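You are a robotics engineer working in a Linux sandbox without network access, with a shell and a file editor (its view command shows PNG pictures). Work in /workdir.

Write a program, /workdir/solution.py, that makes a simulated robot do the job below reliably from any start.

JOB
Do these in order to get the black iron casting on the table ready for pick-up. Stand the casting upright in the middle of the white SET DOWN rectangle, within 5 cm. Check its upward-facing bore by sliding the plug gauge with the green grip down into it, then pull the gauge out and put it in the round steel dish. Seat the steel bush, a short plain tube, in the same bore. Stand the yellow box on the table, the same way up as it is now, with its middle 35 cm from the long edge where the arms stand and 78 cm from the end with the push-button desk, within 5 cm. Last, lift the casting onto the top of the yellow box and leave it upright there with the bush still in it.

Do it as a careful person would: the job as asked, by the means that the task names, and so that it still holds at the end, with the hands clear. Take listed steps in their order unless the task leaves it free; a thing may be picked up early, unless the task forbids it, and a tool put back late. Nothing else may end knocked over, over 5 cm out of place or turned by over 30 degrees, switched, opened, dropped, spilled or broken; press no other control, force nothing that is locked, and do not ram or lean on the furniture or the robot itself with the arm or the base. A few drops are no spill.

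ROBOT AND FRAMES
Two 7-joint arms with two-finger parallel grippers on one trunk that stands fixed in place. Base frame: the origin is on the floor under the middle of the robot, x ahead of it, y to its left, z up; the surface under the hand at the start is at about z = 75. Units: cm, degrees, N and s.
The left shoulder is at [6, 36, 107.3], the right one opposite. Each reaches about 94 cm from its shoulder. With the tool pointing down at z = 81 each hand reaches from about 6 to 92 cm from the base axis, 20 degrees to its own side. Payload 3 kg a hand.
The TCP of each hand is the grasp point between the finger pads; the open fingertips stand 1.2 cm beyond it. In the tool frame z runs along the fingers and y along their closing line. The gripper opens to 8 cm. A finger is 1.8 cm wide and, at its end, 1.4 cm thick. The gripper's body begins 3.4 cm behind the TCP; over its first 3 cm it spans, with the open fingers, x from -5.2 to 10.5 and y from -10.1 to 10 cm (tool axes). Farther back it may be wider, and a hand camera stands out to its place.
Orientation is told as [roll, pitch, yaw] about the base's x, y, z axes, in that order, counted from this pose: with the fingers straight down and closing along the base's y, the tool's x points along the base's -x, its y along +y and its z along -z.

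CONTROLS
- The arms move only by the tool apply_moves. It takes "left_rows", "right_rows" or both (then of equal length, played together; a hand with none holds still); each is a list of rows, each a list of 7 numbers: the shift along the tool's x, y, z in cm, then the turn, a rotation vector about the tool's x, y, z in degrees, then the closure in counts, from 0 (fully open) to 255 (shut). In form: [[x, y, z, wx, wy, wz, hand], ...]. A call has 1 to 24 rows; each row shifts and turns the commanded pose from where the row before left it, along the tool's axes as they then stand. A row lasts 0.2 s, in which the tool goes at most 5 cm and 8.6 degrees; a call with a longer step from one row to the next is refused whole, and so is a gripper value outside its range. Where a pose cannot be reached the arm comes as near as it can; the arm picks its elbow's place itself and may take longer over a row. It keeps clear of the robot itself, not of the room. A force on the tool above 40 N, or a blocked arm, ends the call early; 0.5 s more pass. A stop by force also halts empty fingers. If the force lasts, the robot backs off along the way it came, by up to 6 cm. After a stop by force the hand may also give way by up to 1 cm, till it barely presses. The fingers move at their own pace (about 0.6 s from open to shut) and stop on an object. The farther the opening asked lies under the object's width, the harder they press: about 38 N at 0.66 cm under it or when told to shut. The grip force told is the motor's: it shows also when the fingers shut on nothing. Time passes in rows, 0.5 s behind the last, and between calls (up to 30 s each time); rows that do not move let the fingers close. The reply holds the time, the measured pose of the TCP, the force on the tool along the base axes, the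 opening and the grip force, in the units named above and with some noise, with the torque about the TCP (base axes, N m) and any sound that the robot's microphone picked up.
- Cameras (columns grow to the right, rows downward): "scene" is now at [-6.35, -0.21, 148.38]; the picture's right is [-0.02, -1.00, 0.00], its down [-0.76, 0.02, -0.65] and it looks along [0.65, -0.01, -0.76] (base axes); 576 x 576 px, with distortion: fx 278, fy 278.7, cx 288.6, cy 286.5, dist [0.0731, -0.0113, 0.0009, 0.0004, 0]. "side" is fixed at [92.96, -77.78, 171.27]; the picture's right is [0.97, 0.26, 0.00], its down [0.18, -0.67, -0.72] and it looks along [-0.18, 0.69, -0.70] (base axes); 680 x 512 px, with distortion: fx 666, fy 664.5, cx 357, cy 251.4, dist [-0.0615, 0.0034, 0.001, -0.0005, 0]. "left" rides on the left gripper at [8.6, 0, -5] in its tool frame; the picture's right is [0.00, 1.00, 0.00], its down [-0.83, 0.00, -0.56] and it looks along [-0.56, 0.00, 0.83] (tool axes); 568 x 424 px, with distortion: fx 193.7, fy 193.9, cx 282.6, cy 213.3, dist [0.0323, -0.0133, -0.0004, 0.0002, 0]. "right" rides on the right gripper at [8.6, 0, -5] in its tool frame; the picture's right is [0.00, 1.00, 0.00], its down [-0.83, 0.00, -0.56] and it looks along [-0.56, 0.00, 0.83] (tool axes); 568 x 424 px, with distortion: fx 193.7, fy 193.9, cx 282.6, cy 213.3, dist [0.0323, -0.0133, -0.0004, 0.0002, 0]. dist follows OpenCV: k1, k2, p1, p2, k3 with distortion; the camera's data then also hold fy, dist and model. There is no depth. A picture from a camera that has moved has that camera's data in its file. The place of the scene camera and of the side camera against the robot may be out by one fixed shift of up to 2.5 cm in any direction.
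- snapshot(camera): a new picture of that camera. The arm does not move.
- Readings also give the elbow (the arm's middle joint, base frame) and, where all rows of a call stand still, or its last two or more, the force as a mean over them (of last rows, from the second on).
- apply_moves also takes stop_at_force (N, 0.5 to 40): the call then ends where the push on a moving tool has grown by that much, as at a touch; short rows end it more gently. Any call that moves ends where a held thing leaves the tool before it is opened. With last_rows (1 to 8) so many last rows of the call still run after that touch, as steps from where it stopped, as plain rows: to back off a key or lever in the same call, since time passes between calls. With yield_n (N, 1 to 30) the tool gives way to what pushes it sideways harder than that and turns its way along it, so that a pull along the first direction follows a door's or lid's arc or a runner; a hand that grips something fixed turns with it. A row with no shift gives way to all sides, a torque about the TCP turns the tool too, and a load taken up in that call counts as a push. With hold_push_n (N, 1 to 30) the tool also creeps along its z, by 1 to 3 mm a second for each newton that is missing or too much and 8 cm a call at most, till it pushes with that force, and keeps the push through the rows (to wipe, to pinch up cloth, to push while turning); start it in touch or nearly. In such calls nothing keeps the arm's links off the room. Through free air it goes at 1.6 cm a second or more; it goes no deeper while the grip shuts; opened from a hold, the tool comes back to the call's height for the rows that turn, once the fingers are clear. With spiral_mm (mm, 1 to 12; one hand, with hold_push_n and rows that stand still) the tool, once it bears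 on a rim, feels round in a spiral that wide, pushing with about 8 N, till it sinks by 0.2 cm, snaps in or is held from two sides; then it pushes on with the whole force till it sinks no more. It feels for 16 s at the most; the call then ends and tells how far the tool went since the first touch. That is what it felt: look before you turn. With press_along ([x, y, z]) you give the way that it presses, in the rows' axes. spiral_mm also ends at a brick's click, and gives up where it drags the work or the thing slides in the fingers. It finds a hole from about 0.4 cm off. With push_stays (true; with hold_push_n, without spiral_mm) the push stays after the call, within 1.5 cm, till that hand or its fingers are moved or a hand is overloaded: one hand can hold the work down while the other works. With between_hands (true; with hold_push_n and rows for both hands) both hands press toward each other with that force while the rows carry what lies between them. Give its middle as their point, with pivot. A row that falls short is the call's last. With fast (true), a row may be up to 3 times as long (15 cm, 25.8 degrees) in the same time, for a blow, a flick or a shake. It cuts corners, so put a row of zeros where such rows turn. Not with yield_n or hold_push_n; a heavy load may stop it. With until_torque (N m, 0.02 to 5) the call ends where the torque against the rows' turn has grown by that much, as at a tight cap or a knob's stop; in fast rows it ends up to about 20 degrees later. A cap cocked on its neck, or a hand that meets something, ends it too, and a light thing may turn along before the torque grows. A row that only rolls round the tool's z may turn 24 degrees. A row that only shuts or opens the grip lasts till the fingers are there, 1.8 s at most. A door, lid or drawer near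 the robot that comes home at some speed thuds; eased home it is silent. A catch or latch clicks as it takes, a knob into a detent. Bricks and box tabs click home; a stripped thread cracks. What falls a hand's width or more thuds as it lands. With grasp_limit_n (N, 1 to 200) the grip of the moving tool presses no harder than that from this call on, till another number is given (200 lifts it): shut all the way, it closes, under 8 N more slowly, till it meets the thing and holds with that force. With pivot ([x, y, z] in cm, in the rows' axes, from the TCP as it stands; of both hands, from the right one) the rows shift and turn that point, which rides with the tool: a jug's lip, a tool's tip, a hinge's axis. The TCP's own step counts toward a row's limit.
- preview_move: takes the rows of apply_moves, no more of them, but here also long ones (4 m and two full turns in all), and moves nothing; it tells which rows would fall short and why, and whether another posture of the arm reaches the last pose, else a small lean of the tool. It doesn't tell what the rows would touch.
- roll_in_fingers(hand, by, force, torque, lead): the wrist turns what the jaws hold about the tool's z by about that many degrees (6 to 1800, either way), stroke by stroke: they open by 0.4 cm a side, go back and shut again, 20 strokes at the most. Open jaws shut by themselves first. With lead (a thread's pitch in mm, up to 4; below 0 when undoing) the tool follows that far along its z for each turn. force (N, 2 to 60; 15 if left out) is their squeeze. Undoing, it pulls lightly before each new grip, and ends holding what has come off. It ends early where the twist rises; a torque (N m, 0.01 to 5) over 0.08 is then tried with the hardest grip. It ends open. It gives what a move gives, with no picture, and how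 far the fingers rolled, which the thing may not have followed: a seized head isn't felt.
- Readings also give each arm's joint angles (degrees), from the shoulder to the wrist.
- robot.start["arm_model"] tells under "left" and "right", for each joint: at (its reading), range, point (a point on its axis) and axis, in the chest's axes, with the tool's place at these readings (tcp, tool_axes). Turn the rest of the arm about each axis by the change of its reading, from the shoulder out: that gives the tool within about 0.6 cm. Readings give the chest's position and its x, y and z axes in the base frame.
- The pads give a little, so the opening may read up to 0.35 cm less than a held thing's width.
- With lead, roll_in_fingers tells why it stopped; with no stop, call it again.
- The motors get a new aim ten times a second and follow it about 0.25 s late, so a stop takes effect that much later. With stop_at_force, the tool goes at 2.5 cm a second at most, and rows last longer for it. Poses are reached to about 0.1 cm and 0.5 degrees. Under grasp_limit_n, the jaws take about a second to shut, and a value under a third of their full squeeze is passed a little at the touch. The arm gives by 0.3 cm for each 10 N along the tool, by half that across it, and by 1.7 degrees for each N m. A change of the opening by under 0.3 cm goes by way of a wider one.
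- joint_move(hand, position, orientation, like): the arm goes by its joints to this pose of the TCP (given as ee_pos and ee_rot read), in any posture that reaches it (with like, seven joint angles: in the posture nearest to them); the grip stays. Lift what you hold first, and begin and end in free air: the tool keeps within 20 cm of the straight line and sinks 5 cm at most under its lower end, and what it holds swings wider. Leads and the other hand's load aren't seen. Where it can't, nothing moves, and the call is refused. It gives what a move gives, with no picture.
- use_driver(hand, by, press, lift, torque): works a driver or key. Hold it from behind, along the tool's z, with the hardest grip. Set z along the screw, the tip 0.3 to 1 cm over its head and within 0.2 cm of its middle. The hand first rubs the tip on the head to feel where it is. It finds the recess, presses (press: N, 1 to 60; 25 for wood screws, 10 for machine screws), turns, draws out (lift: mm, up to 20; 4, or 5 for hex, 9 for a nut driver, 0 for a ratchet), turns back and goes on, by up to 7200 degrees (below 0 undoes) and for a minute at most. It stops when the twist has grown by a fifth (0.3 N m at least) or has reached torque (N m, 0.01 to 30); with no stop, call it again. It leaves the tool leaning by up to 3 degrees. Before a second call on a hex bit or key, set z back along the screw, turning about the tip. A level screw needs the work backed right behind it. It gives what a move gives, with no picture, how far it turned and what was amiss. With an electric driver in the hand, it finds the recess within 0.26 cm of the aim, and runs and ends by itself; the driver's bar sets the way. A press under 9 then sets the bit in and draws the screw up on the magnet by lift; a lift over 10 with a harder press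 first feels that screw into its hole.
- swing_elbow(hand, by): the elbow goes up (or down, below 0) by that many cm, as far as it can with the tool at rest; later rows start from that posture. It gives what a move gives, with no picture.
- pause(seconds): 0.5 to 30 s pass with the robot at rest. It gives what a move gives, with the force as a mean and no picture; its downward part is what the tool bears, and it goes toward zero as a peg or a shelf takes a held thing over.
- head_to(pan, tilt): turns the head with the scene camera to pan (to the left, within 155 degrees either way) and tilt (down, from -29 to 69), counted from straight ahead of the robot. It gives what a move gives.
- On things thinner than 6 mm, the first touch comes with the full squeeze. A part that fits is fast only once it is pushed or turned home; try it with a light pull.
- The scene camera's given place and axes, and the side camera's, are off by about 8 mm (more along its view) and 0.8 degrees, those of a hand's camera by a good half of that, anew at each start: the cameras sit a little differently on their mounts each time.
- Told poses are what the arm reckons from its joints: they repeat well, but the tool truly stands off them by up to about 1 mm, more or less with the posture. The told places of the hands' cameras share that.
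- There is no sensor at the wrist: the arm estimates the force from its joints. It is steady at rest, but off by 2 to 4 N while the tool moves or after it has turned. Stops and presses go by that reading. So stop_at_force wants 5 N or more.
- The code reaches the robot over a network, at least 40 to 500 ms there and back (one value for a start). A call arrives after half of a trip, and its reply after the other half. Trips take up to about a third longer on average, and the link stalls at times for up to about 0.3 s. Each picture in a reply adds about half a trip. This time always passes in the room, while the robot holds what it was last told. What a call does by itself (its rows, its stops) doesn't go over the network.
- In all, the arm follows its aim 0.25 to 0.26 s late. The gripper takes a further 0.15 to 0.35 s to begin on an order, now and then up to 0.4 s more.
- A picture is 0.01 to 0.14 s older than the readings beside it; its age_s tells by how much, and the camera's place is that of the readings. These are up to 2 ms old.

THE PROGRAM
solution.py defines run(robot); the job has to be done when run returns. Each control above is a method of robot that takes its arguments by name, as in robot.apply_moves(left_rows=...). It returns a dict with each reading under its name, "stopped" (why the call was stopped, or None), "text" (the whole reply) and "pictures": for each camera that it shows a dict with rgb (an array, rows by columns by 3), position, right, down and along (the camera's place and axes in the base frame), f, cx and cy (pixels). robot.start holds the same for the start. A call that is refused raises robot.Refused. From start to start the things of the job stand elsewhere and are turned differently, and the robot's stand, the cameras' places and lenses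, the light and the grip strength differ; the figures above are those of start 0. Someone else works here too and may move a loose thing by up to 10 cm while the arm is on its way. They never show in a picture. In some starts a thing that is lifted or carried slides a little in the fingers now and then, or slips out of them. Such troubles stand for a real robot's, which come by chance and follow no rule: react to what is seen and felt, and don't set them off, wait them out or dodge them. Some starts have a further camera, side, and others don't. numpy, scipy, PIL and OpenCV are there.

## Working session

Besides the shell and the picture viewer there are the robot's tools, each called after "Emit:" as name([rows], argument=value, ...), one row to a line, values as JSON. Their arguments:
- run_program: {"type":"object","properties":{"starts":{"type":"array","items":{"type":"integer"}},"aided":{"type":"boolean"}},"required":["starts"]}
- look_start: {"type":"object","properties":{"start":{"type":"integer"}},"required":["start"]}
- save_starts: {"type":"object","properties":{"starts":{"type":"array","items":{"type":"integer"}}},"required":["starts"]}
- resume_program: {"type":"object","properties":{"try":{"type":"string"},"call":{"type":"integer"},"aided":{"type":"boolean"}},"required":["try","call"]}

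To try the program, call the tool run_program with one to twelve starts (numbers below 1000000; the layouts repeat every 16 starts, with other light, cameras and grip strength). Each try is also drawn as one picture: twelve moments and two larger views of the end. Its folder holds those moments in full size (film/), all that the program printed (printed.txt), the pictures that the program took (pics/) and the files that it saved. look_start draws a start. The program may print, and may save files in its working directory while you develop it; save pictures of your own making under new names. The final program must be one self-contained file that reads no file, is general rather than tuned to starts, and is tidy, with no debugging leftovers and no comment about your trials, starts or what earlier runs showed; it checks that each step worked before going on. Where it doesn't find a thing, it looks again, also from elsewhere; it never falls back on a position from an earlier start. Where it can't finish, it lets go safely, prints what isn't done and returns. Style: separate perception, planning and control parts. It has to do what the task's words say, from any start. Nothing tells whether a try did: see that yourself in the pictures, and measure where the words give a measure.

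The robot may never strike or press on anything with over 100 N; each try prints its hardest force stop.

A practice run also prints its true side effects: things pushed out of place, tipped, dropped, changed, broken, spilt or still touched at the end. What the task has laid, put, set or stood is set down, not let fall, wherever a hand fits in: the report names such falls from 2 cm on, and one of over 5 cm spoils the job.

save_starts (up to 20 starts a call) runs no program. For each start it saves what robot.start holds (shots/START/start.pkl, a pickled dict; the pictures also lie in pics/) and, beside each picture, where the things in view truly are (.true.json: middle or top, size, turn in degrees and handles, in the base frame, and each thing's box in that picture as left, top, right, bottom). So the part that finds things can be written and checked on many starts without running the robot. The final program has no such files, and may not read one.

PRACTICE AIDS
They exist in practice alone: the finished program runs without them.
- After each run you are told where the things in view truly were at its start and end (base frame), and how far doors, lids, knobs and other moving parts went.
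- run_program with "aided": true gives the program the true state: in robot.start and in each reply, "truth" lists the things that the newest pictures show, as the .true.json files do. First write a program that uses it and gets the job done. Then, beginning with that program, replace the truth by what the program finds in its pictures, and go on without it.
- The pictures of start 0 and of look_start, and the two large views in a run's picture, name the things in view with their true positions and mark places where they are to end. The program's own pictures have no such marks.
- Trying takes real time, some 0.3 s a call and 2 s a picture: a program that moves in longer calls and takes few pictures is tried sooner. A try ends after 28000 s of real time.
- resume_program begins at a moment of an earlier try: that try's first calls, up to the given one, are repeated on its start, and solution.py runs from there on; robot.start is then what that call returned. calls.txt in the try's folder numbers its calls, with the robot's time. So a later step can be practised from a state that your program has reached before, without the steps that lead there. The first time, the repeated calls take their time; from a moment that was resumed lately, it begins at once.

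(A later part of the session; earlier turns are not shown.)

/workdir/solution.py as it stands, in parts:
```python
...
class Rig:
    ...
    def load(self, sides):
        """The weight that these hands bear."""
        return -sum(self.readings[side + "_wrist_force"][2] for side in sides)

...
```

View /workdir/runs/016_start5/pics/000_side.png

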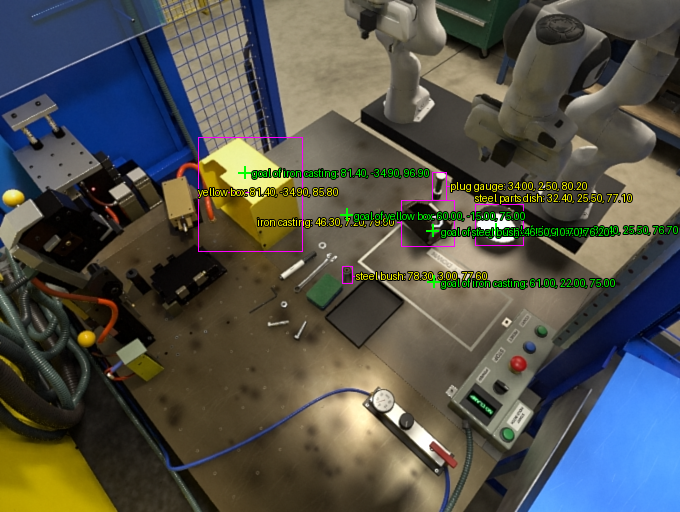

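View /workdir/runs/016_start5/pics/000_left.png

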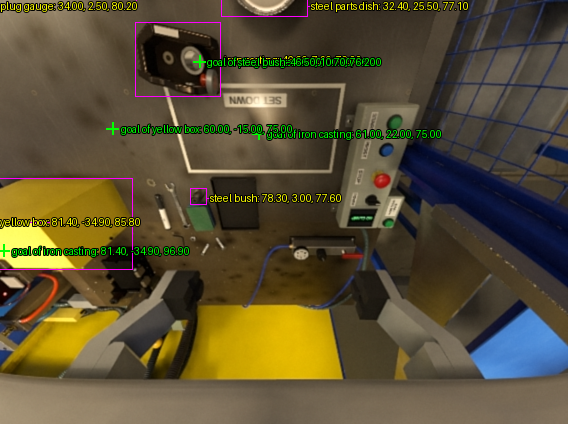

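```bash
cd /workdir; for r in 004_start0 005_start0 006_start7 007_start7 008_start10; do echo "== $r"; sed -n '/^def run/,$p' runs/$r/solution.py | cut -c1-200 | head -42; grep -E "weigh|hand|STOP|rel" runs/$r/printed.txt | cut -c1-240 | head -24; done
```

```text
== 004_start0
def run(robot):
    x = X(robot); x.snap('scene')
    x.go('left', [45, 40, 120], rot(0))
    h = 'right'
    for name, (a, b, z), dyaw, op in [('tall', (3.0, 4.5, 6.8), 0, 140), ('boss', (0, 0, 4.2), 110, 60)]:
        x.snap('scene')
        o, ex, ey, yaw = frame(x)
        p = o + a * ex + b * ey + [0, 0, z]
        R = rot(yaw + dyaw)
        x.grip[h] = op
        x.go(h, p + [0, 0, 8], R)
        x.go(h, p, R, stop_at_force=8)
        weigh(x, h)
        x.hand(h, 255, 6)
        x.snap(h, name + 'grip')
        weigh(x, h)
        x.go(h, p + [0, 0, 1], R, step=0.5)
        weigh(x, h)
        x.go(h, p + [0, 0, 4], R, step=0.5)
        weigh(x, h)
        x.snap(h, name + 'lift'); x.snap('side', name)
        x.last = x.r.pause(seconds=5.0)
        weigh(x, h)
        q, Q = x.pose(h)
        x.go(h, [q[0], q[1], p[2]], R, step=0.5)
        weigh(x, h)
        x.hand(h, op, 6)
        x.go(h, p + [0, 0, 10], R)
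    x.save()
   weigh [-1.1, -0.8, 0.3] [0.02, -0.3, 0.04] [46.98, -4.54, 81.83] [0.2, -0.2, -53.0] 3.62 ([43.8, -7.3, 79.9], -53.0, 0, [75.0, 84.9])
hand right 255 w 1.6 38.2 F [-0.7, -0.2, 0.3] T [0.11, -0.62, 0.21] [46.99 -4.53 81.83]
   weigh [-0.8, -0.8, 1.8] [0.04, 0.0, 0.29] [46.99, -4.53, 81.83] [0.1, -0.4, -52.9] 1.6 ([43.8, -7.3, 79.9], -53.0, 0, [75.0, 84.9])
   weigh [-3.0, -1.5, -26.5] [0.24, -0.82, -0.13] [46.89, -4.61, 82.03] [0.9, 0.3, -53.1] 1.6 ([43.7, -7.4, 80.1], -53.0, 1, [75.0, 85.1])
   weigh [-0.2, -0.9, -33.3] [0.54, -0.95, 0.11] [46.97, -4.58, 86.57] [-0.8, 0.2, -52.9] 1.98 ([44.1, -7.0, 83.3], -53.0, 11, [77.3, 89.3])
   weigh [-0.2, -1.0, -33.2] [0.5, -0.8, 0.28] [46.97, -4.58, 86.57] [-0.8, 0.1, -52.9] 1.98 ([44.1, -7.0, 83.3], -53.0, 11, [77.3, 89.3])
   weigh [1.9, 2.4, -6.3] [0.18, -0.97, 0.2] [47.1, -4.49, 82.66] [-0.4, -0.2, -52.8] 1.6 ([44.0, -7.3, 79.9], -53.0, 0, [75.0, 84.9])
STOPPED stopped in row 1 (right hand): the force on the tool passed its limit at 40 N (the readings are from after the stop); the commanded pose is now the measured one
hand right 140 w 3.55 0.1 F [-1.3, -0.9, -0.2] T [-0.08, -0.29, 0.17] [47.17 -4.54 82.86]
STOPPED stopped in row 2 (right hand): the force on the tool passed its limit at 40 N (the readings are from after the stop); the commanded pose is now the measured one
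STOPPED stopped in row 2 (right hand): the force on the tool changed by as much as was asked; the commanded pose now lies on the row's line, as far along as the tool got
   weigh [-0.9, 0.9, 0.2] [0.1, -0.06, 0.01] [41.56, -4.96, 82.26] [-0.1, 0.1, 56.8] 6.11 ([42.4, -8.0, 79.9], -42.0, 0, [75.0, 84.9])
hand right 255 w 0.0 30.1 F [-0.4, 0.5, -0.6] T [0.1, -0.04, -0.13] [41.57 -4.98 82.27]
   weigh [-0.5, 0.6, -0.7] [0.05, -0.01, -0.14] [41.57, -4.97, 82.26] [-0.1, 0.1, 56.8] 0.0 ([42.4, -8.0, 79.9], -42.0, 0, [75.0, 84.9])
STOPPED stopped in row 4 (right hand): the force on the tool passed its limit at 40 N (the readings are from after the stop); the commanded pose is now the measured one
   weigh [-1.4, 0.2, -0.2] [0.1, -0.25, 0.13] [41.56, -5.0, 81.42] [-0.1, 0.0, 56.9] 0.0 ([42.4, -8.0, 79.9], -42.0, 0, [75.0, 84.9])
   weigh [-0.7, 0.4, -1.3] [0.22, -0.32, 0.14] [41.65, -4.99, 83.16] [-0.1, 0.0, 56.9] 0.0 ([42.4, -8.0, 79.9], -42.0, 0, [75.0, 84.9])
   weigh [-1.1, 0.5, -1.3] [0.15, -0.16, 0.02] [41.65, -4.99, 83.16] [-0.1, 0.0, 56.9] 0.0 ([42.4, -8.0, 79.9], -42.0, 0, [75.0, 84.9])
STOPPED stopped in row 5 (right hand): the force on the tool passed its limit at 40 N (the readings are from after the stop); the commanded pose is now the measured one
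   weigh [-0.5, -0.3, -1.5] [-0.12, 0.16, 0.16] [41.66, -4.98, 81.49] [-0.1, 0.0, 56.9] 0.0 ([42.4, -8.0, 79.9], -42.0, 0, [75.0, 84.9])
hand right 60 w 6.08 0.0 F [3.9, -4.2, -0.5] T [0.15, 0.01, 0.24] [41.85 -5.18 81.49]
== 005_start0
def run(robot):
    x = X(robot); x.snap('scene')
    x.go('left', [45, 40, 120], rot(0))
    h = 'right'
    for name, (a, b, z), dyaw, op in [('tall', (3.0, 4.5, 6.8), 0, 140), ('deep', (3.2, 4.5, 5.0), 0, 150)]:
        x.snap('scene')
        o, ex, ey, yaw = frame(x)
        p = o + a * ex + b * ey + [0, 0, z]
        R = rot(yaw + dyaw)
        x.grip[h] = op
        x.go(h, p + [0, 0, 8], R)
        x.go(h, p, R, stop_at_force=8)
        rel(x, h, [0, 0, 0.2], 1)
        weigh(x, h)
        x.hand(h, 255, 6)
        weigh(x, h)
        rel(x, h, [0, 0, 4], 4)
        weigh(x, h)
        x.snap(h, name + 'lift'); x.snap('side', name)
        rel(x, h, [0, 0, 4], 4)
        rel(x, h, [0, 0, -2], 2)
        weigh(x, h)
        for n in (8, 4, 2):
            rel(x, h, [0, -8, 0], n)
            rel(x, h, [0, 8, 0], n)
            weigh(x, h)
        rel(x, h, [0, 0, 8], 2)
        rel(x, h, [0, 0, -8], 2)
        weigh(x, h)
        rel(x, h, [0, 0, -7], 14, stop_at_force=20)
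        weigh(x, h)
        x.hand(h, op, 6)
        weigh(x, h)
        rel(x, h, [0, 0, 8], 4)
    x.save()
rel [0, 0, 0.2] 1 {} [-1.1, -1.2, 0.2] [46.97, -4.53, 82.02] 3.62 10.3 ["right joints allow a turn about the tool's z of: [70.0, -340.0]"]
   weigh [-0.8, -1.3, 0.1] [0.06, -0.29, 0.01] [46.97, -4.53, 82.01] [0.2, -0.2, -53.0] 3.62 ([43.8, -7.3, 79.9], -53.0, 0, [75.0, 84.9])
hand right 255 w 1.6 38.2 F [0.3, -0.9, 0.0] T [0.27, -0.05, 0.01] [46.98 -4.52 82.01]
   weigh [-0.8, -1.0, 1.9] [0.02, 0.12, 0.24] [46.98, -4.52, 82.01] [0.1, -0.2, -52.9] 1.6 ([43.8, -7.3, 79.9], -53.0, 0, [75.0, 84.9])
rel [0, 0, 4] 4 {} [-0.7, 0.0, -31.2] [46.87, -4.58, 85.03] 1.92 18.7 ["right joints allow a turn about the tool's z of: [20.0, -340.0]"]
   weigh [-0.8, 0.0, -31.5] [0.39, -0.85, 0.03] [46.93, -4.58, 85.06] [1.5, 0.0, -53.0] 1.95 ([44.2, -7.0, 81.8], -53.0, 12, [75.9, 87.8])
rel [0, 0, 4] 4 {} [-0.2, -1.8, -33.0] [47.01, -4.51, 90.02] 1.92 23.6 ["right joints allow a turn about the tool's z of: [20.0, -340.0]"]
rel [0, 0, -2] 2 {} [-0.5, -0.8, -30.6] [47.01, -4.53, 88.0] 1.95 24.8 ["right joints allow a turn about the tool's z of: [20.0, -340.0]"]
   weigh [-0.5, -0.8, -30.8] [0.49, -0.82, 0.14] [47.03, -4.54, 88.01] [0.5, 0.1, -52.9] 1.95 ([44.2, -6.9, 84.6], -53.0, 12, [78.5, 90.7])
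rel [0, -8, 0] 8 {} [-0.4, 1.0, -31.7] [47.04, -12.47, 88.09] 1.95 29.4 ["right joints allow a turn about the tool's z of: [30.0, -330.0]"]
rel [0, 8, 0] 8 {} [-0.3, -2.1, -31.4] [46.98, -4.51, 88.11] 1.95 31.8 ["right joints allow a turn about the tool's z of: [20.0, -340.0]"]
   weigh [-0.7, -1.5, -31.3] [0.6, -0.92, 0.24] [46.99, -4.51, 88.13] [0.2, 0.2, -52.8] 1.95 ([44.2, -6.9, 84.7], -53.0, 11, [78.6, 90.8])
rel [0, -8, 0] 4 {} [-1.2, 0.1, -31.6] [47.0, -12.5, 88.1] 1.95 35.9 ["right joints allow a turn about the tool's z of: [30.0, -330.0]"]
rel [0, 8, 0] 4 {} [-1.1, -0.9, -30.6] [47.05, -4.54, 88.02] 2.02 37.6 ["right joints allow a turn about the tool's z of: [20.0, -340.0]"]
   weigh [-1.1, -1.2, -31.1] [0.57, -0.9, 0.07] [46.93, -4.51, 88.04] [0.1, 0.1, -52.8] 2.02 ([44.2, -6.7, 84.4], -53.0, 13, [77.9, 90.8])
rel [0, -8, 0] 2 {} [-1.5, 0.0, -30.3] [46.96, -12.53, 88.06] 1.86 41.1 ["right joints allow a turn about the tool's z of: [30.0, -330.0]"]
STOPPED stopped in row 1 (right hand): the held thing left the tool; the commanded pose is now the measured one
rel [0, 8, 0] 2 {} [-0.6, -0.6, 0.1] [47.06, -12.22, 88.37] 0.0 42.5 ["right joints allow a turn about the tool's z of: [30.0, -330.0]", 'stopped in row 1 (right hand): the held thing left the tool; the commanded pose is now the measured on
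   weigh [-0.6, -1.0, -0.4] [0.06, -0.17, 0.11] [47.02, -12.35, 88.34] [0.6, 0.2, -52.8] 0.0 ([44.6, -12.4, 79.9], -61.0, 0, [75.0, 84.9])
rel [0, 0, 8] 2 {} [-0.5, -0.5, -0.3] [47.05, -12.34, 96.34] 0.0 46.0 ["right joints allow a turn about the tool's z of: [40.0, -290.0]"]
rel [0, 0, -8] 2 {} [-1.0, -0.5, 0.4] [47.06, -12.31, 88.32] 0.0 47.2 ["right joints allow a turn about the tool's z of: [30.0, -330.0]"]
   weigh [-0.9, -0.7, 0.0] [-0.06, -0.39, -0.03] [47.06, -12.33, 88.32] [0.6, 0.2, -52.8] 0.0 ([44.6, -12.4, 79.9], -61.0, 0, [75.0, 84.9])
STOPPED stopped in row 14 (right hand): the force on the tool changed by as much as was asked; the commanded pose now lies on the row's line, as far along as the tool got
rel [0, 0, -7] 14 {'stop_at_force': 20} [0.0, -0.7, 1.2] [46.93, -12.42, 82.49] 0.0 53.1 ["right joints allow a turn about the tool's z of: [80.0, -340.0]", "stopped in row 14 (right hand): the force on the tool changed by as much as was as
== 006_start7
def run(robot):
    x = X(robot)
    x.go('left', [45, 40, 120], rot(0))
    h = 'right'
    # hand profile seen by the other hand's camera
    x.go('right', [50, -8, 105], rot(0))
    x.go('left', [50, 14, 112], rot(-90, -50))
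    x.snap('left', 'prof0')
    x.go('right', [50, -12, 105], rot(90))
    x.snap('left', 'prof90')
    x.go('right', [50, -12, 105], rot(-90))
    x.snap('left', 'prof-90')
    x.go('left', [45, 40, 120], rot(0))
    b = x.truth['yellow box']['centre']
    for p, R in [([b[0] - 12, b[1], 108], rot(0)), ([b[0] - 22, b[1] - 3, 100], rot(0, -15)), ([b[0] - 14, b[1] - 14, 106], rot(45, -10)), ([b[0] - 10, b[1] + 12, 106], rot(-45, -10)), ([b[0] - 6, b[1
        x.go(h, p, R)
        x.snap(h, 'box')
    x.go(h, [55, 0, 100], rot(0))
    x.snap(h, 'cal')
    x.go(h, [60, 0, 95], rot(90))
    x.snap(h, 'cal')
    x.go(h, [55, 10, 95], rot(-60))
    x.snap(h, 'cal')
    x.go(h, [55, 10, 95], rot(0))
    x.snap(h, 'cal')
    x.save()
STOPPED stopped in row 13 (left hand): the arm was blocked (forearm on something outside); the commanded pose is now the measured one
== 007_start7
def run(robot):
    x = X(robot); h = 'right'; B = 'yellow box'
    b = np.array(x.truth[B]['centre']); b[2] = 75
    R = rot(0, -55)
    p = b + [-6.2, -12.4, 14]
    x.grip[h] = 130
    x.go(h, p - 12 * R[:, 2], R)
    x.go(h, p, R, stop_at_force=8)
    weigh(x, h, B)
    x.hand(h, 255, 6)
    weigh(x, h, B)
    rel(x, h, [0, 0, 1.0], 4); weigh(x, h, B)
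    rel(x, h, [0, 0, 1.0], 4); weigh(x, h, B)
    rel(x, h, [0, 0, 2.0], 4); weigh(x, h, B)
    x.snap('side', 'a')
    rel(x, h, [0, 0, -4.0], 8); weigh(x, h, B)
    for k in range(3):
        rel(x, h, [-3, 0, 0], 6); weigh(x, h, B)
    x.snap('side', 'b')
    for k in range(2):
        rel(x, h, [0, -3, 0], 6); weigh(x, h, B)
    x.hand(h, 130, 6)
    weigh(x, h, B)
    x.save()
STOPPED stopped in row 3 (right hand): the force on the tool changed by as much as was asked; the commanded pose now lies on the row's line, as far along as the tool got
   weigh [-0.6, 0.7, 2.1] [-0.09, 0.19, -0.21] [61.49, -40.14, 89.23] [0.0, -55.0, -0.1] 3.92 0.1 ([68.2, -27.9, 85.8], 1.0, 0, [75.0, 96.6])
hand right 255 w 0.2 24.5 F [-3.4, 0.3, 0.9] T [-0.14, 0.08, -0.03] [ 61.44 -40.16  89.23]
   weigh [-3.1, 0.4, 0.6] [-0.04, 0.31, 0.01] [61.45, -40.15, 89.23] [-0.1, -55.0, 0.4] 0.2 23.6 ([68.3, -27.7, 85.8], 0.0, 0, [75.0, 96.6])
rel [0, 0, 1.0] 4 {} [-1.1, 1.4, -6.0] [61.53, -40.2, 90.06] 0.2 16.7 []
   weigh [-1.2, 0.3, -5.4] [-0.17, 0.13, -0.5] [61.57, -40.24, 90.05] [0.0, -54.3, -0.4] 0.2 23.9 ([68.4, -27.9, 86.2], -1.0, 3, [75.0, 97.4])
rel [0, 0, 1.0] 4 {} [-1.4, 0.8, -5.8] [61.55, -40.18, 91.05] 0.22 19.7 []
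   weigh [-1.1, 1.0, -6.7] [-0.38, 0.11, -0.4] [61.55, -40.19, 91.04] [-0.6, -54.1, 0.2] 0.22 23.2 ([68.2, -27.9, 86.7], -1.0, 6, [75.0, 98.4])
rel [0, 0, 2.0] 4 {} [0.1, -1.0, -6.7] [61.45, -40.26, 93.18] 0.22 22.8 []
   weigh [0.0, -1.9, -5.3] [-0.41, 0.36, -0.27] [61.43, -40.25, 93.18] [-0.2, -54.7, -0.1] 0.25 23.9 ([67.5, -28.1, 87.7], -2.0, 15, [75.0, 100.5])
rel [0, 0, -4.0] 8 {} [-4.8, 1.4, 3.4] [61.33, -40.16, 89.39] 0.2 26.7 []
   weigh [-5.1, 1.5, 3.4] [-0.33, -0.17, 0.1] [61.33, -40.16, 89.38] [0.2, -55.7, 0.5] 0.2 23.8 ([67.9, -27.6, 85.9], 1.0, 1, [75.0, 96.8])
rel [-3, 0, 0] 6 {} [0.7, 1.1, -2.1] [58.48, -40.06, 89.32] 0.2 30.1 []
   weigh [0.4, 0.9, -2.4] [-0.04, -0.14, -0.51] [58.49, -40.07, 89.32] [0.1, -55.0, -0.4] 0.2 24.1 ([65.4, -27.7, 85.8], -1.0, 0, [75.0, 96.7])
rel [-3, 0, 0] 6 {} [1.2, 1.3, -4.9] [55.55, -40.11, 89.31] 0.2 33.5 []
   weigh [1.1, 1.7, -4.6] [-0.07, -0.19, -0.6] [55.55, -40.12, 89.31] [0.1, -54.9, -0.5] 0.2 23.9 ([62.5, -27.8, 85.8], -1.0, 0, [75.0, 96.7])
rel [-3, 0, 0] 6 {} [2.0, 2.8, -4.1] [52.44, -40.05, 89.27] 0.2 37.0 []
   weigh [1.7, 3.1, -3.9] [-0.15, -0.11, -0.67] [52.44, -40.06, 89.27] [0.1, -55.1, -0.7] 0.2 24.6 ([59.5, -27.7, 85.8], -1.0, 0, [75.0, 96.6])
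rel [0, -3, 0] 6 {} [-1.2, 3.6, -2.1] [52.38, -43.06, 89.34] 0.2 40.5 []
   weigh [-1.3, 3.0, -2.6] [-0.24, -0.05, 0.01] [52.38, -43.06, 89.34] [-0.1, -54.9, 0.5] 0.2 23.4 ([59.1, -30.6, 85.8], 1.0, 0, [75.0, 96.7])
rel [0, -3, 0] 6 {} [-0.8, 3.7, -0.4] [52.42, -46.05, 89.28] 0.2 44.0 []
   weigh [-0.6, 1.8, -0.3] [-0.15, 0.01, 0.07] [52.41, -46.05, 89.27] [-0.1, -55.1, 0.5] 0.2 24.0 ([59.1, -33.6, 85.8], 1.0, 0, [75.0, 96.6])
hand right 130 w 3.89 0.1 F [-1.3, 2.8, -0.6] T [-0.08, -0.12, -0.35] [ 52.33 -45.99  89.29]
   weigh [-1.5, 2.8, -0.8] [-0.1, -0.13, -0.36] [52.33, -45.99, 89.29] [-0.1, -55.0, 0.5] 3.89 0.1 ([59.1, -33.6, 85.8], 0.0, 0, [75.0, 96.6])
== 008_start10
def run(robot):
    x = X(robot); x.snap('scene')
    x.go('left', [40, 30, 120], rot(0))
    h = 'right'
    o, ex, ey, yaw = frame(x)
    p = o + [0, 0, 3.7]
    R = rot(yaw - 78)
    op = 85
    x.grip[h] = op
    x.go(h, p + [0, 0, 30], R)
    x.go(h, p + [0, 0, 8], R)
    q, Q = x.pose(h)
    x.go(h, p + [0, 0, 8], R)
    x.go(h, p, R, stop_at_force=8)
    x.hand(h, 255, 6)
    weigh(x, h)
    rel(x, h, [0, 0, 4], 4)
    weigh(x, h)
    x.snap(h, 'lift'); x.snap('side', 'lift')
    rel(x, h, [0, 0, 10], 10)
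    weigh(x, h)
    for n in (4, 2):
        rel(x, h, [-4, 0, 0], n)
        rel(x, h, [4, 0, 0], n)
    weigh(x, h)
    rel(x, h, [0, 0, -11], 11)
    rel(x, h, [0, 0, -5], 14, stop_at_force=20)
    weigh(x, h)
    x.hand(h, op, 6)
    weigh(x, h)
    rel(x, h, [0, 0, 8], 4)
    x.save()
hand right 255 w 4.59 42.0 F [-1.4, -1.3, -1.3] T [0.14, -0.01, -0.16] [ 43.12 -20.14  78.68]
   weigh [-1.4, -1.0, -1.6] [0.06, -0.12, -0.25] [43.12, -20.14, 78.68] [-0.3, -0.3, -48.9] 4.59 41.6 ([45.9, -18.1, 79.9], 29.0, 0, [75.0, 84.9])
STOPPED stopped in row 4 (right hand): the force on the tool passed its limit at 40 N (the readings are from after the stop); the commanded pose is now the measured one
rel [0, 0, 4] 4 {} [-3.6, -1.3, -5.0] [42.89, -20.43, 80.65] 4.49 17.8 []
   weigh [-5.0, -2.5, 0.1] [0.11, 0.02, -0.34] [42.89, -20.43, 80.65] [-0.7, -0.1, -49.6] 4.49 38.0 ([45.6, -18.3, 79.9], 31.0, 0, [75.0, 84.9])
STOPPED stopped in row 4 (right hand): the held thing left the tool; the commanded pose is now the measured one
rel [0, 0, 10] 10 {} [-0.2, -0.7, -0.4] [42.99, -20.3, 82.89] 0.0 21.8 []
   weigh [-0.6, -0.9, -0.8] [0.06, 0.14, -0.21] [42.99, -20.3, 82.88] [-0.6, 0.0, -49.4] 0.0 31.8 ([45.6, -18.4, 79.9], 31.0, 0, [75.0, 84.9])
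rel [-4, 0, 0] 4 {} [-0.5, -1.1, -0.4] [38.99, -20.29, 82.88] 0.0 25.2 []
rel [4, 0, 0] 4 {} [-0.3, 1.4, -1.1] [42.95, -20.33, 82.82] 0.0 26.8 []
rel [-4, 0, 0] 2 {} [-1.0, -0.7, 0.2] [38.93, -20.34, 82.87] 0.0 27.9 []
rel [4, 0, 0] 2 {} [-0.4, -1.2, 0.0] [42.9, -20.35, 82.83] 0.0 29.0 []
   weigh [0.2, -0.7, -0.1] [-0.09, 0.06, -0.13] [42.89, -20.34, 82.84] [-0.6, 0.0, -49.4] 0.0 32.1 ([45.6, -18.4, 79.9], 31.0, 0, [75.0, 84.9])
STOPPED stopped in row 3 (right hand): the force on the tool passed its limit at 40 N (the readings are from after the stop); the commanded pose is now the measured one
rel [0, 0, -11] 11 {} [0.6, -0.5, 0.7] [42.9, -20.34, 81.25] 0.0 32.2 []
STOPPED stopped in row 3 (right hand): the force on the tool changed by as much as was asked; the commanded pose now lies on the row's line, as far along as the tool got
rel [0, 0, -5] 14 {'stop_at_force': 20} [-1.6, -2.1, 2.9] [42.9, -20.34, 81.24] 0.0 33.6 []
   weigh [-0.3, -2.0, 0.7] [0.2, -0.06, -0.09] [42.9, -20.35, 81.25] [-0.7, 0.2, -49.4] 0.0 32.6 ([45.6, -18.4, 79.9], 31.0, 0, [75.0, 84.9])
hand right 85 w 5.33 0.0 F [-0.7, -0.7, 0.4] T [0.13, -0.1, -0.13] [ 42.9  -20.36  81.23]
   weigh [-0.8, -0.6, 0.3] [0.11, -0.11, -0.14] [42.91, -20.36, 81.23] [-0.6, 0.2, -49.4] 5.33 0.1 ([45.6, -18.4, 79.9], 31.0, 0, [75.0, 84.9])
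rel [0, 0, 8] 4 {} [-0.7, -0.7, -0.8] [42.84, -20.29, 89.2] 5.33 41.6 []
```

```bash
cd /workdir; grep -il "drag" -r runs/*/printed.txt runs/*/calls.txt dev/*.py shots/0/* 2>/dev/null; for r in 010_start0 011_start0; do echo "== $r"; sed -n '/^def run/,$p' runs/$r/solution.py | cut -c1-170 | head -60; done; python - <<'EOF'
import json
j=json.load(open('/workdir/shots/0/pics/000_scene.true.json')); j=j if isinstance(j,list) else j['things']
for t in j:
    if t['name'] in('iron casting','yellow box'): print(t)
EOF
```

```text
runs/011_start0/printed.txt
runs/012_start2/printed.txt
runs/012_start5/printed.txt
runs/012_start8/printed.txt
dev/e8.py
dev/e9.py
== 010_start0
def run(robot):
    x = X(robot); x.snap('scene'); x.cmd = {h: x.pose(h) for h in ('left', 'right')}
    o, ex, ey, yaw = frame(x); ez = np.array([0, 0, 1.0])
    def G(tA, tB, back=0):
        RA, RB = rot(yaw, -tA), rot(yaw + 180, -tB)
        return {'left': (o - 0.3 * ex + 4.5 * ey + 8.4 * ez - back * RA[:, 2], RA), 'right': (o + 5 * ex - 3.5 * ey + 4.1 * ez - back * RB[:, 2], RB)}
    x.grip = {'left': 160, 'right': 160}
    line(x, G(30, 30, 25)); show(x, 'pre')
    for tA, tB in [(30, 30), (25, 25), (20, 20), (15, 15), (10, 10), (10, 30), (0, 30), (30, 10), (40, 0), (5, 5)]:
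        g = G(tA, tB)
        rows = {h + '_rows': [[*map(float, x.cmd[h][1].T @ (g[h][0] - x.cmd[h][0])), *map(float, Ro.from_matrix(x.cmd[h][1].T @ g[h][1]).as_rotvec(degrees=True)), 160]] f
        print(tA, tB, robot.preview_move(**rows)['text'][:400])
    line(x, G(30, 30, 6)); show(x, 'near'); x.snap('left'); x.snap('right')
    line(x, G(30, 30, 0), step=1, stop_at_force=10); show(x, 'in')
    x.snap('side'); x.snap('left'); x.snap('right')
    x.grip = {'left': 255, 'right': 255}
    both(x, [{}] * 4); show(x, 'shut'); tru(x)
    c = o + 3.5 * ex + .35 * ey
    rigid(x, c, [0, 0, 3], 0, 6); show(x, 'up3'); tru(x)
    rigid(x, c, [0, 0, 11], 0, 10); show(x, 'up14'); tru(x)
    x.snap('side'); x.snap('left'); x.snap('right')
    g = np.array([65, 11, 75.])
    rigid(x, c, g - c, -90 - yaw, 24); show(x, 'over'); tru(x)
    rigid(x, c, [0, 0, -12.5], 0, 12); show(x, 'low'); tru(x)
    for i in range(8):
        rigid(x, c, [0, 0, -0.3], 0, 2); show(x, 'd')
        if x.last['left_wrist_force'][2] + x.last['right_wrist_force'][2] > -4: break
    tru(x)
    x.grip = {'left': 160, 'right': 160}
    both(x, [{}] * 4); show(x, 'open'); tru(x)
    line(x, {h: (p - 8 * R[:, 2], R) for h, (p, R) in x.cmd.items()}, step=2); show(x, 'back'); tru(x)
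    x.save()
== 011_start0
def run(robot):
    x = X(robot); x.cmd = {h: x.pose(h) for h in ('left', 'right')}
    x.grip = {'left': 160, 'right': 160}
    A = np.array
    line(x, {h: (p + [0, 0, 15], R) for h, (p, R) in x.cmd.items()})
    x.grip = {'left': 80, 'right': 80}
    line(x, {'left': (A([46.2, 7, 100.]), rot(-60)), 'right': (A([50, -30, 112.]), rot(45))})
    x.snap('scene')
    o, ex, ey, yaw = frame(x)
    h = 'left'
    line(x, {h: (A([46.2, 7, 84.6]), rot(-60))}, step=3); s1(x, h, 'at gauge')
    x.grip[h] = 255; both(x, [{}] * 5); s1(x, h, 'shut'); x.snap(h, 'held')
    line(x, {h: (A([46.2, 7, 100.]), rot(-60))}); both(x, [{}] * 4); s1(x, h, 'up'); tru(x, 'plug gauge')
    R = rot(0)
    line(x, {h: (o + [0.15, 0.1, 25], R)})
    line(x, {h: (o + [0.15, 0.1, 4.92 + 9.6 + 0.6], R)}, step=3); s1(x, h, 'above'); x.snap(h, 'above'); tru(x, 'plug gauge')
    line(x, {h: (o + [0.15, 0.1, 4.92 + 9.6 - 2.5], R)}, step=0.4, stop_at_force=6); s1(x, h, 'down'); tru(x, 'plug gauge')
    x.last = robot.apply_moves(left_rows=[[0] * 6 + [255]] * 12, hold_push_n=8, spiral_mm=4); s1(x, h, 'spiral'); tru(x, 'plug gauge'); x.snap(h, 'in')
    x.cmd[h] = x.pose(h)
    line(x, {h: (x.cmd[h][0] + [0, 0, 5], R)}, step=1); s1(x, h, 'out'); tru(x, 'plug gauge')
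    line(x, {h: (o + [0, 0, 25], R)})
    # lay down in the dish: pivot about the foot
    d = A([43.7, 25, 75.]); u = A([1., 0, 0]); R = rot(0)
    foot = d + 3.9 * u
    line(x, {h: (foot + [0, 0, 25], R)})
    line(x, {h: (foot + [0, 0, 11], R)}, step=3)
    line(x, {h: (foot + [0, 0, 8], R)}, step=0.3, stop_at_force=5); s1(x, h, 'floor'); tru(x, 'plug gauge')
    x.cmd[h] = x.pose(h)
    both(x, [{}] * 4, grasp_limit_n=3); s1(x, h, 'light')
    p0 = x.cmd[h][0]; piv = A([p0[0], p0[1], p0[2] - 9.6]) - 1.5 * u
    for a0 in (0, 30, 60):
        seq = []
        for a in np.radians(np.arange(a0 + 3, a0 + 31, 3)):
            seq.append({h: (piv + u * (1.5 * np.cos(a) - 9.6 * np.sin(a)) + A([0, 0, 1.5 * np.sin(a) + 9.6 * np.cos(a)]), R)})
        both(x, seq); s1(x, h, 'arc'); tru(x, 'plug gauge'); x.snap(h, 'arc')
    x.grip[h] = 110; both(x, [{}] * 4, grasp_limit_n=200); s1(x, h, 'open'); tru(x, 'plug gauge')
    line(x, {h: (x.cmd[h][0] + [0, 0, 25], R)}); tru(x, 'plug gauge'); x.snap(h, 'dish')
    # bush
    h = 'right'; R = rot(90)
    line(x, {h: (A([57.4, -18.4, 100.]), R)})
    line(x, {h: (A([57.4, -18.4, 80.2]), R)}, step=3)
    x.grip[h] = 255; both(x, [{}] * 5); s1(x, h, 'shut'); x.snap(h, 'held')
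    line(x, {h: (A([57.4, -18.4, 98.]), R)}); s1(x, h, 'up'); tru(x, 'steel bush')
    R = rot(20)
    line(x, {h: (o + [0, 0, 23], R)})
    line(x, {h: (o + [0, 0, 11], R)}, step=3); x.snap(h, 'above'); tru(x, 'steel bush')
    line(x, {h: (o + [0, 0, 5.5], R)}, step=0.4, stop_at_force=6); s1(x, h, 'down'); tru(x, 'steel bush')
    x.cmd[h] = x.pose(h)
    x.grip[h] = 135; both(x, [{}] * 4); s1(x, h, 'open'); tru(x, 'steel bush')
    line(x, {h: (o + [0, 0, 15], R)}, step=2); x.snap(h, 'seated')
    line(x, {h: (o + [0, 0, 35], R)})
    # box
    R = rot(0, -10); x.grip[h] = 0
    line(x, {h: (A([82, -28.5, 110.]), R)})
    line(x, {h: (A([82, -28.5, 99.]), R)}, step=3)
    line(x, {h: (A([82, -28.5, 96.]), R)}, step=0.3, stop_at_force=6); s1(x, h, 'touch'); tru(x, 'yellow box')
    for d in ([-9.5, 0, 0], [-9.4, 0, 0], [0, 4.7, 0]):
        n = 12
        x.last = robot.apply_moves(right_rows=[[*map(float, R.T @ A(d) / n), 0, 0, 0, 0]] * n, hold_push_n=14, press_along=[*map(float, R.T @ A([0, 0, -1.]))]); s1(x, h, 
    x.cmd[h] = x.pose(h)
{'name': 'iron casting', 'centre': [43.8, -7.3, 79.9], 'size': [15.0, 10.0, 9.9], 'yaw': -53.0, 'tilt': 0, 'foot_top_z': [75.0, 84.9], 'box': [288, 277, 338, 328]}
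{'name': 'yellow box', 'centre': [83.9, -29.7, 85.8], 'size': [15.6, 25.0, 21.6], 'yaw': 89.0, 'tilt': 0, 'foot_top_z': [75.0, 96.6], 'box': [340, 157, 408, 247]}
```

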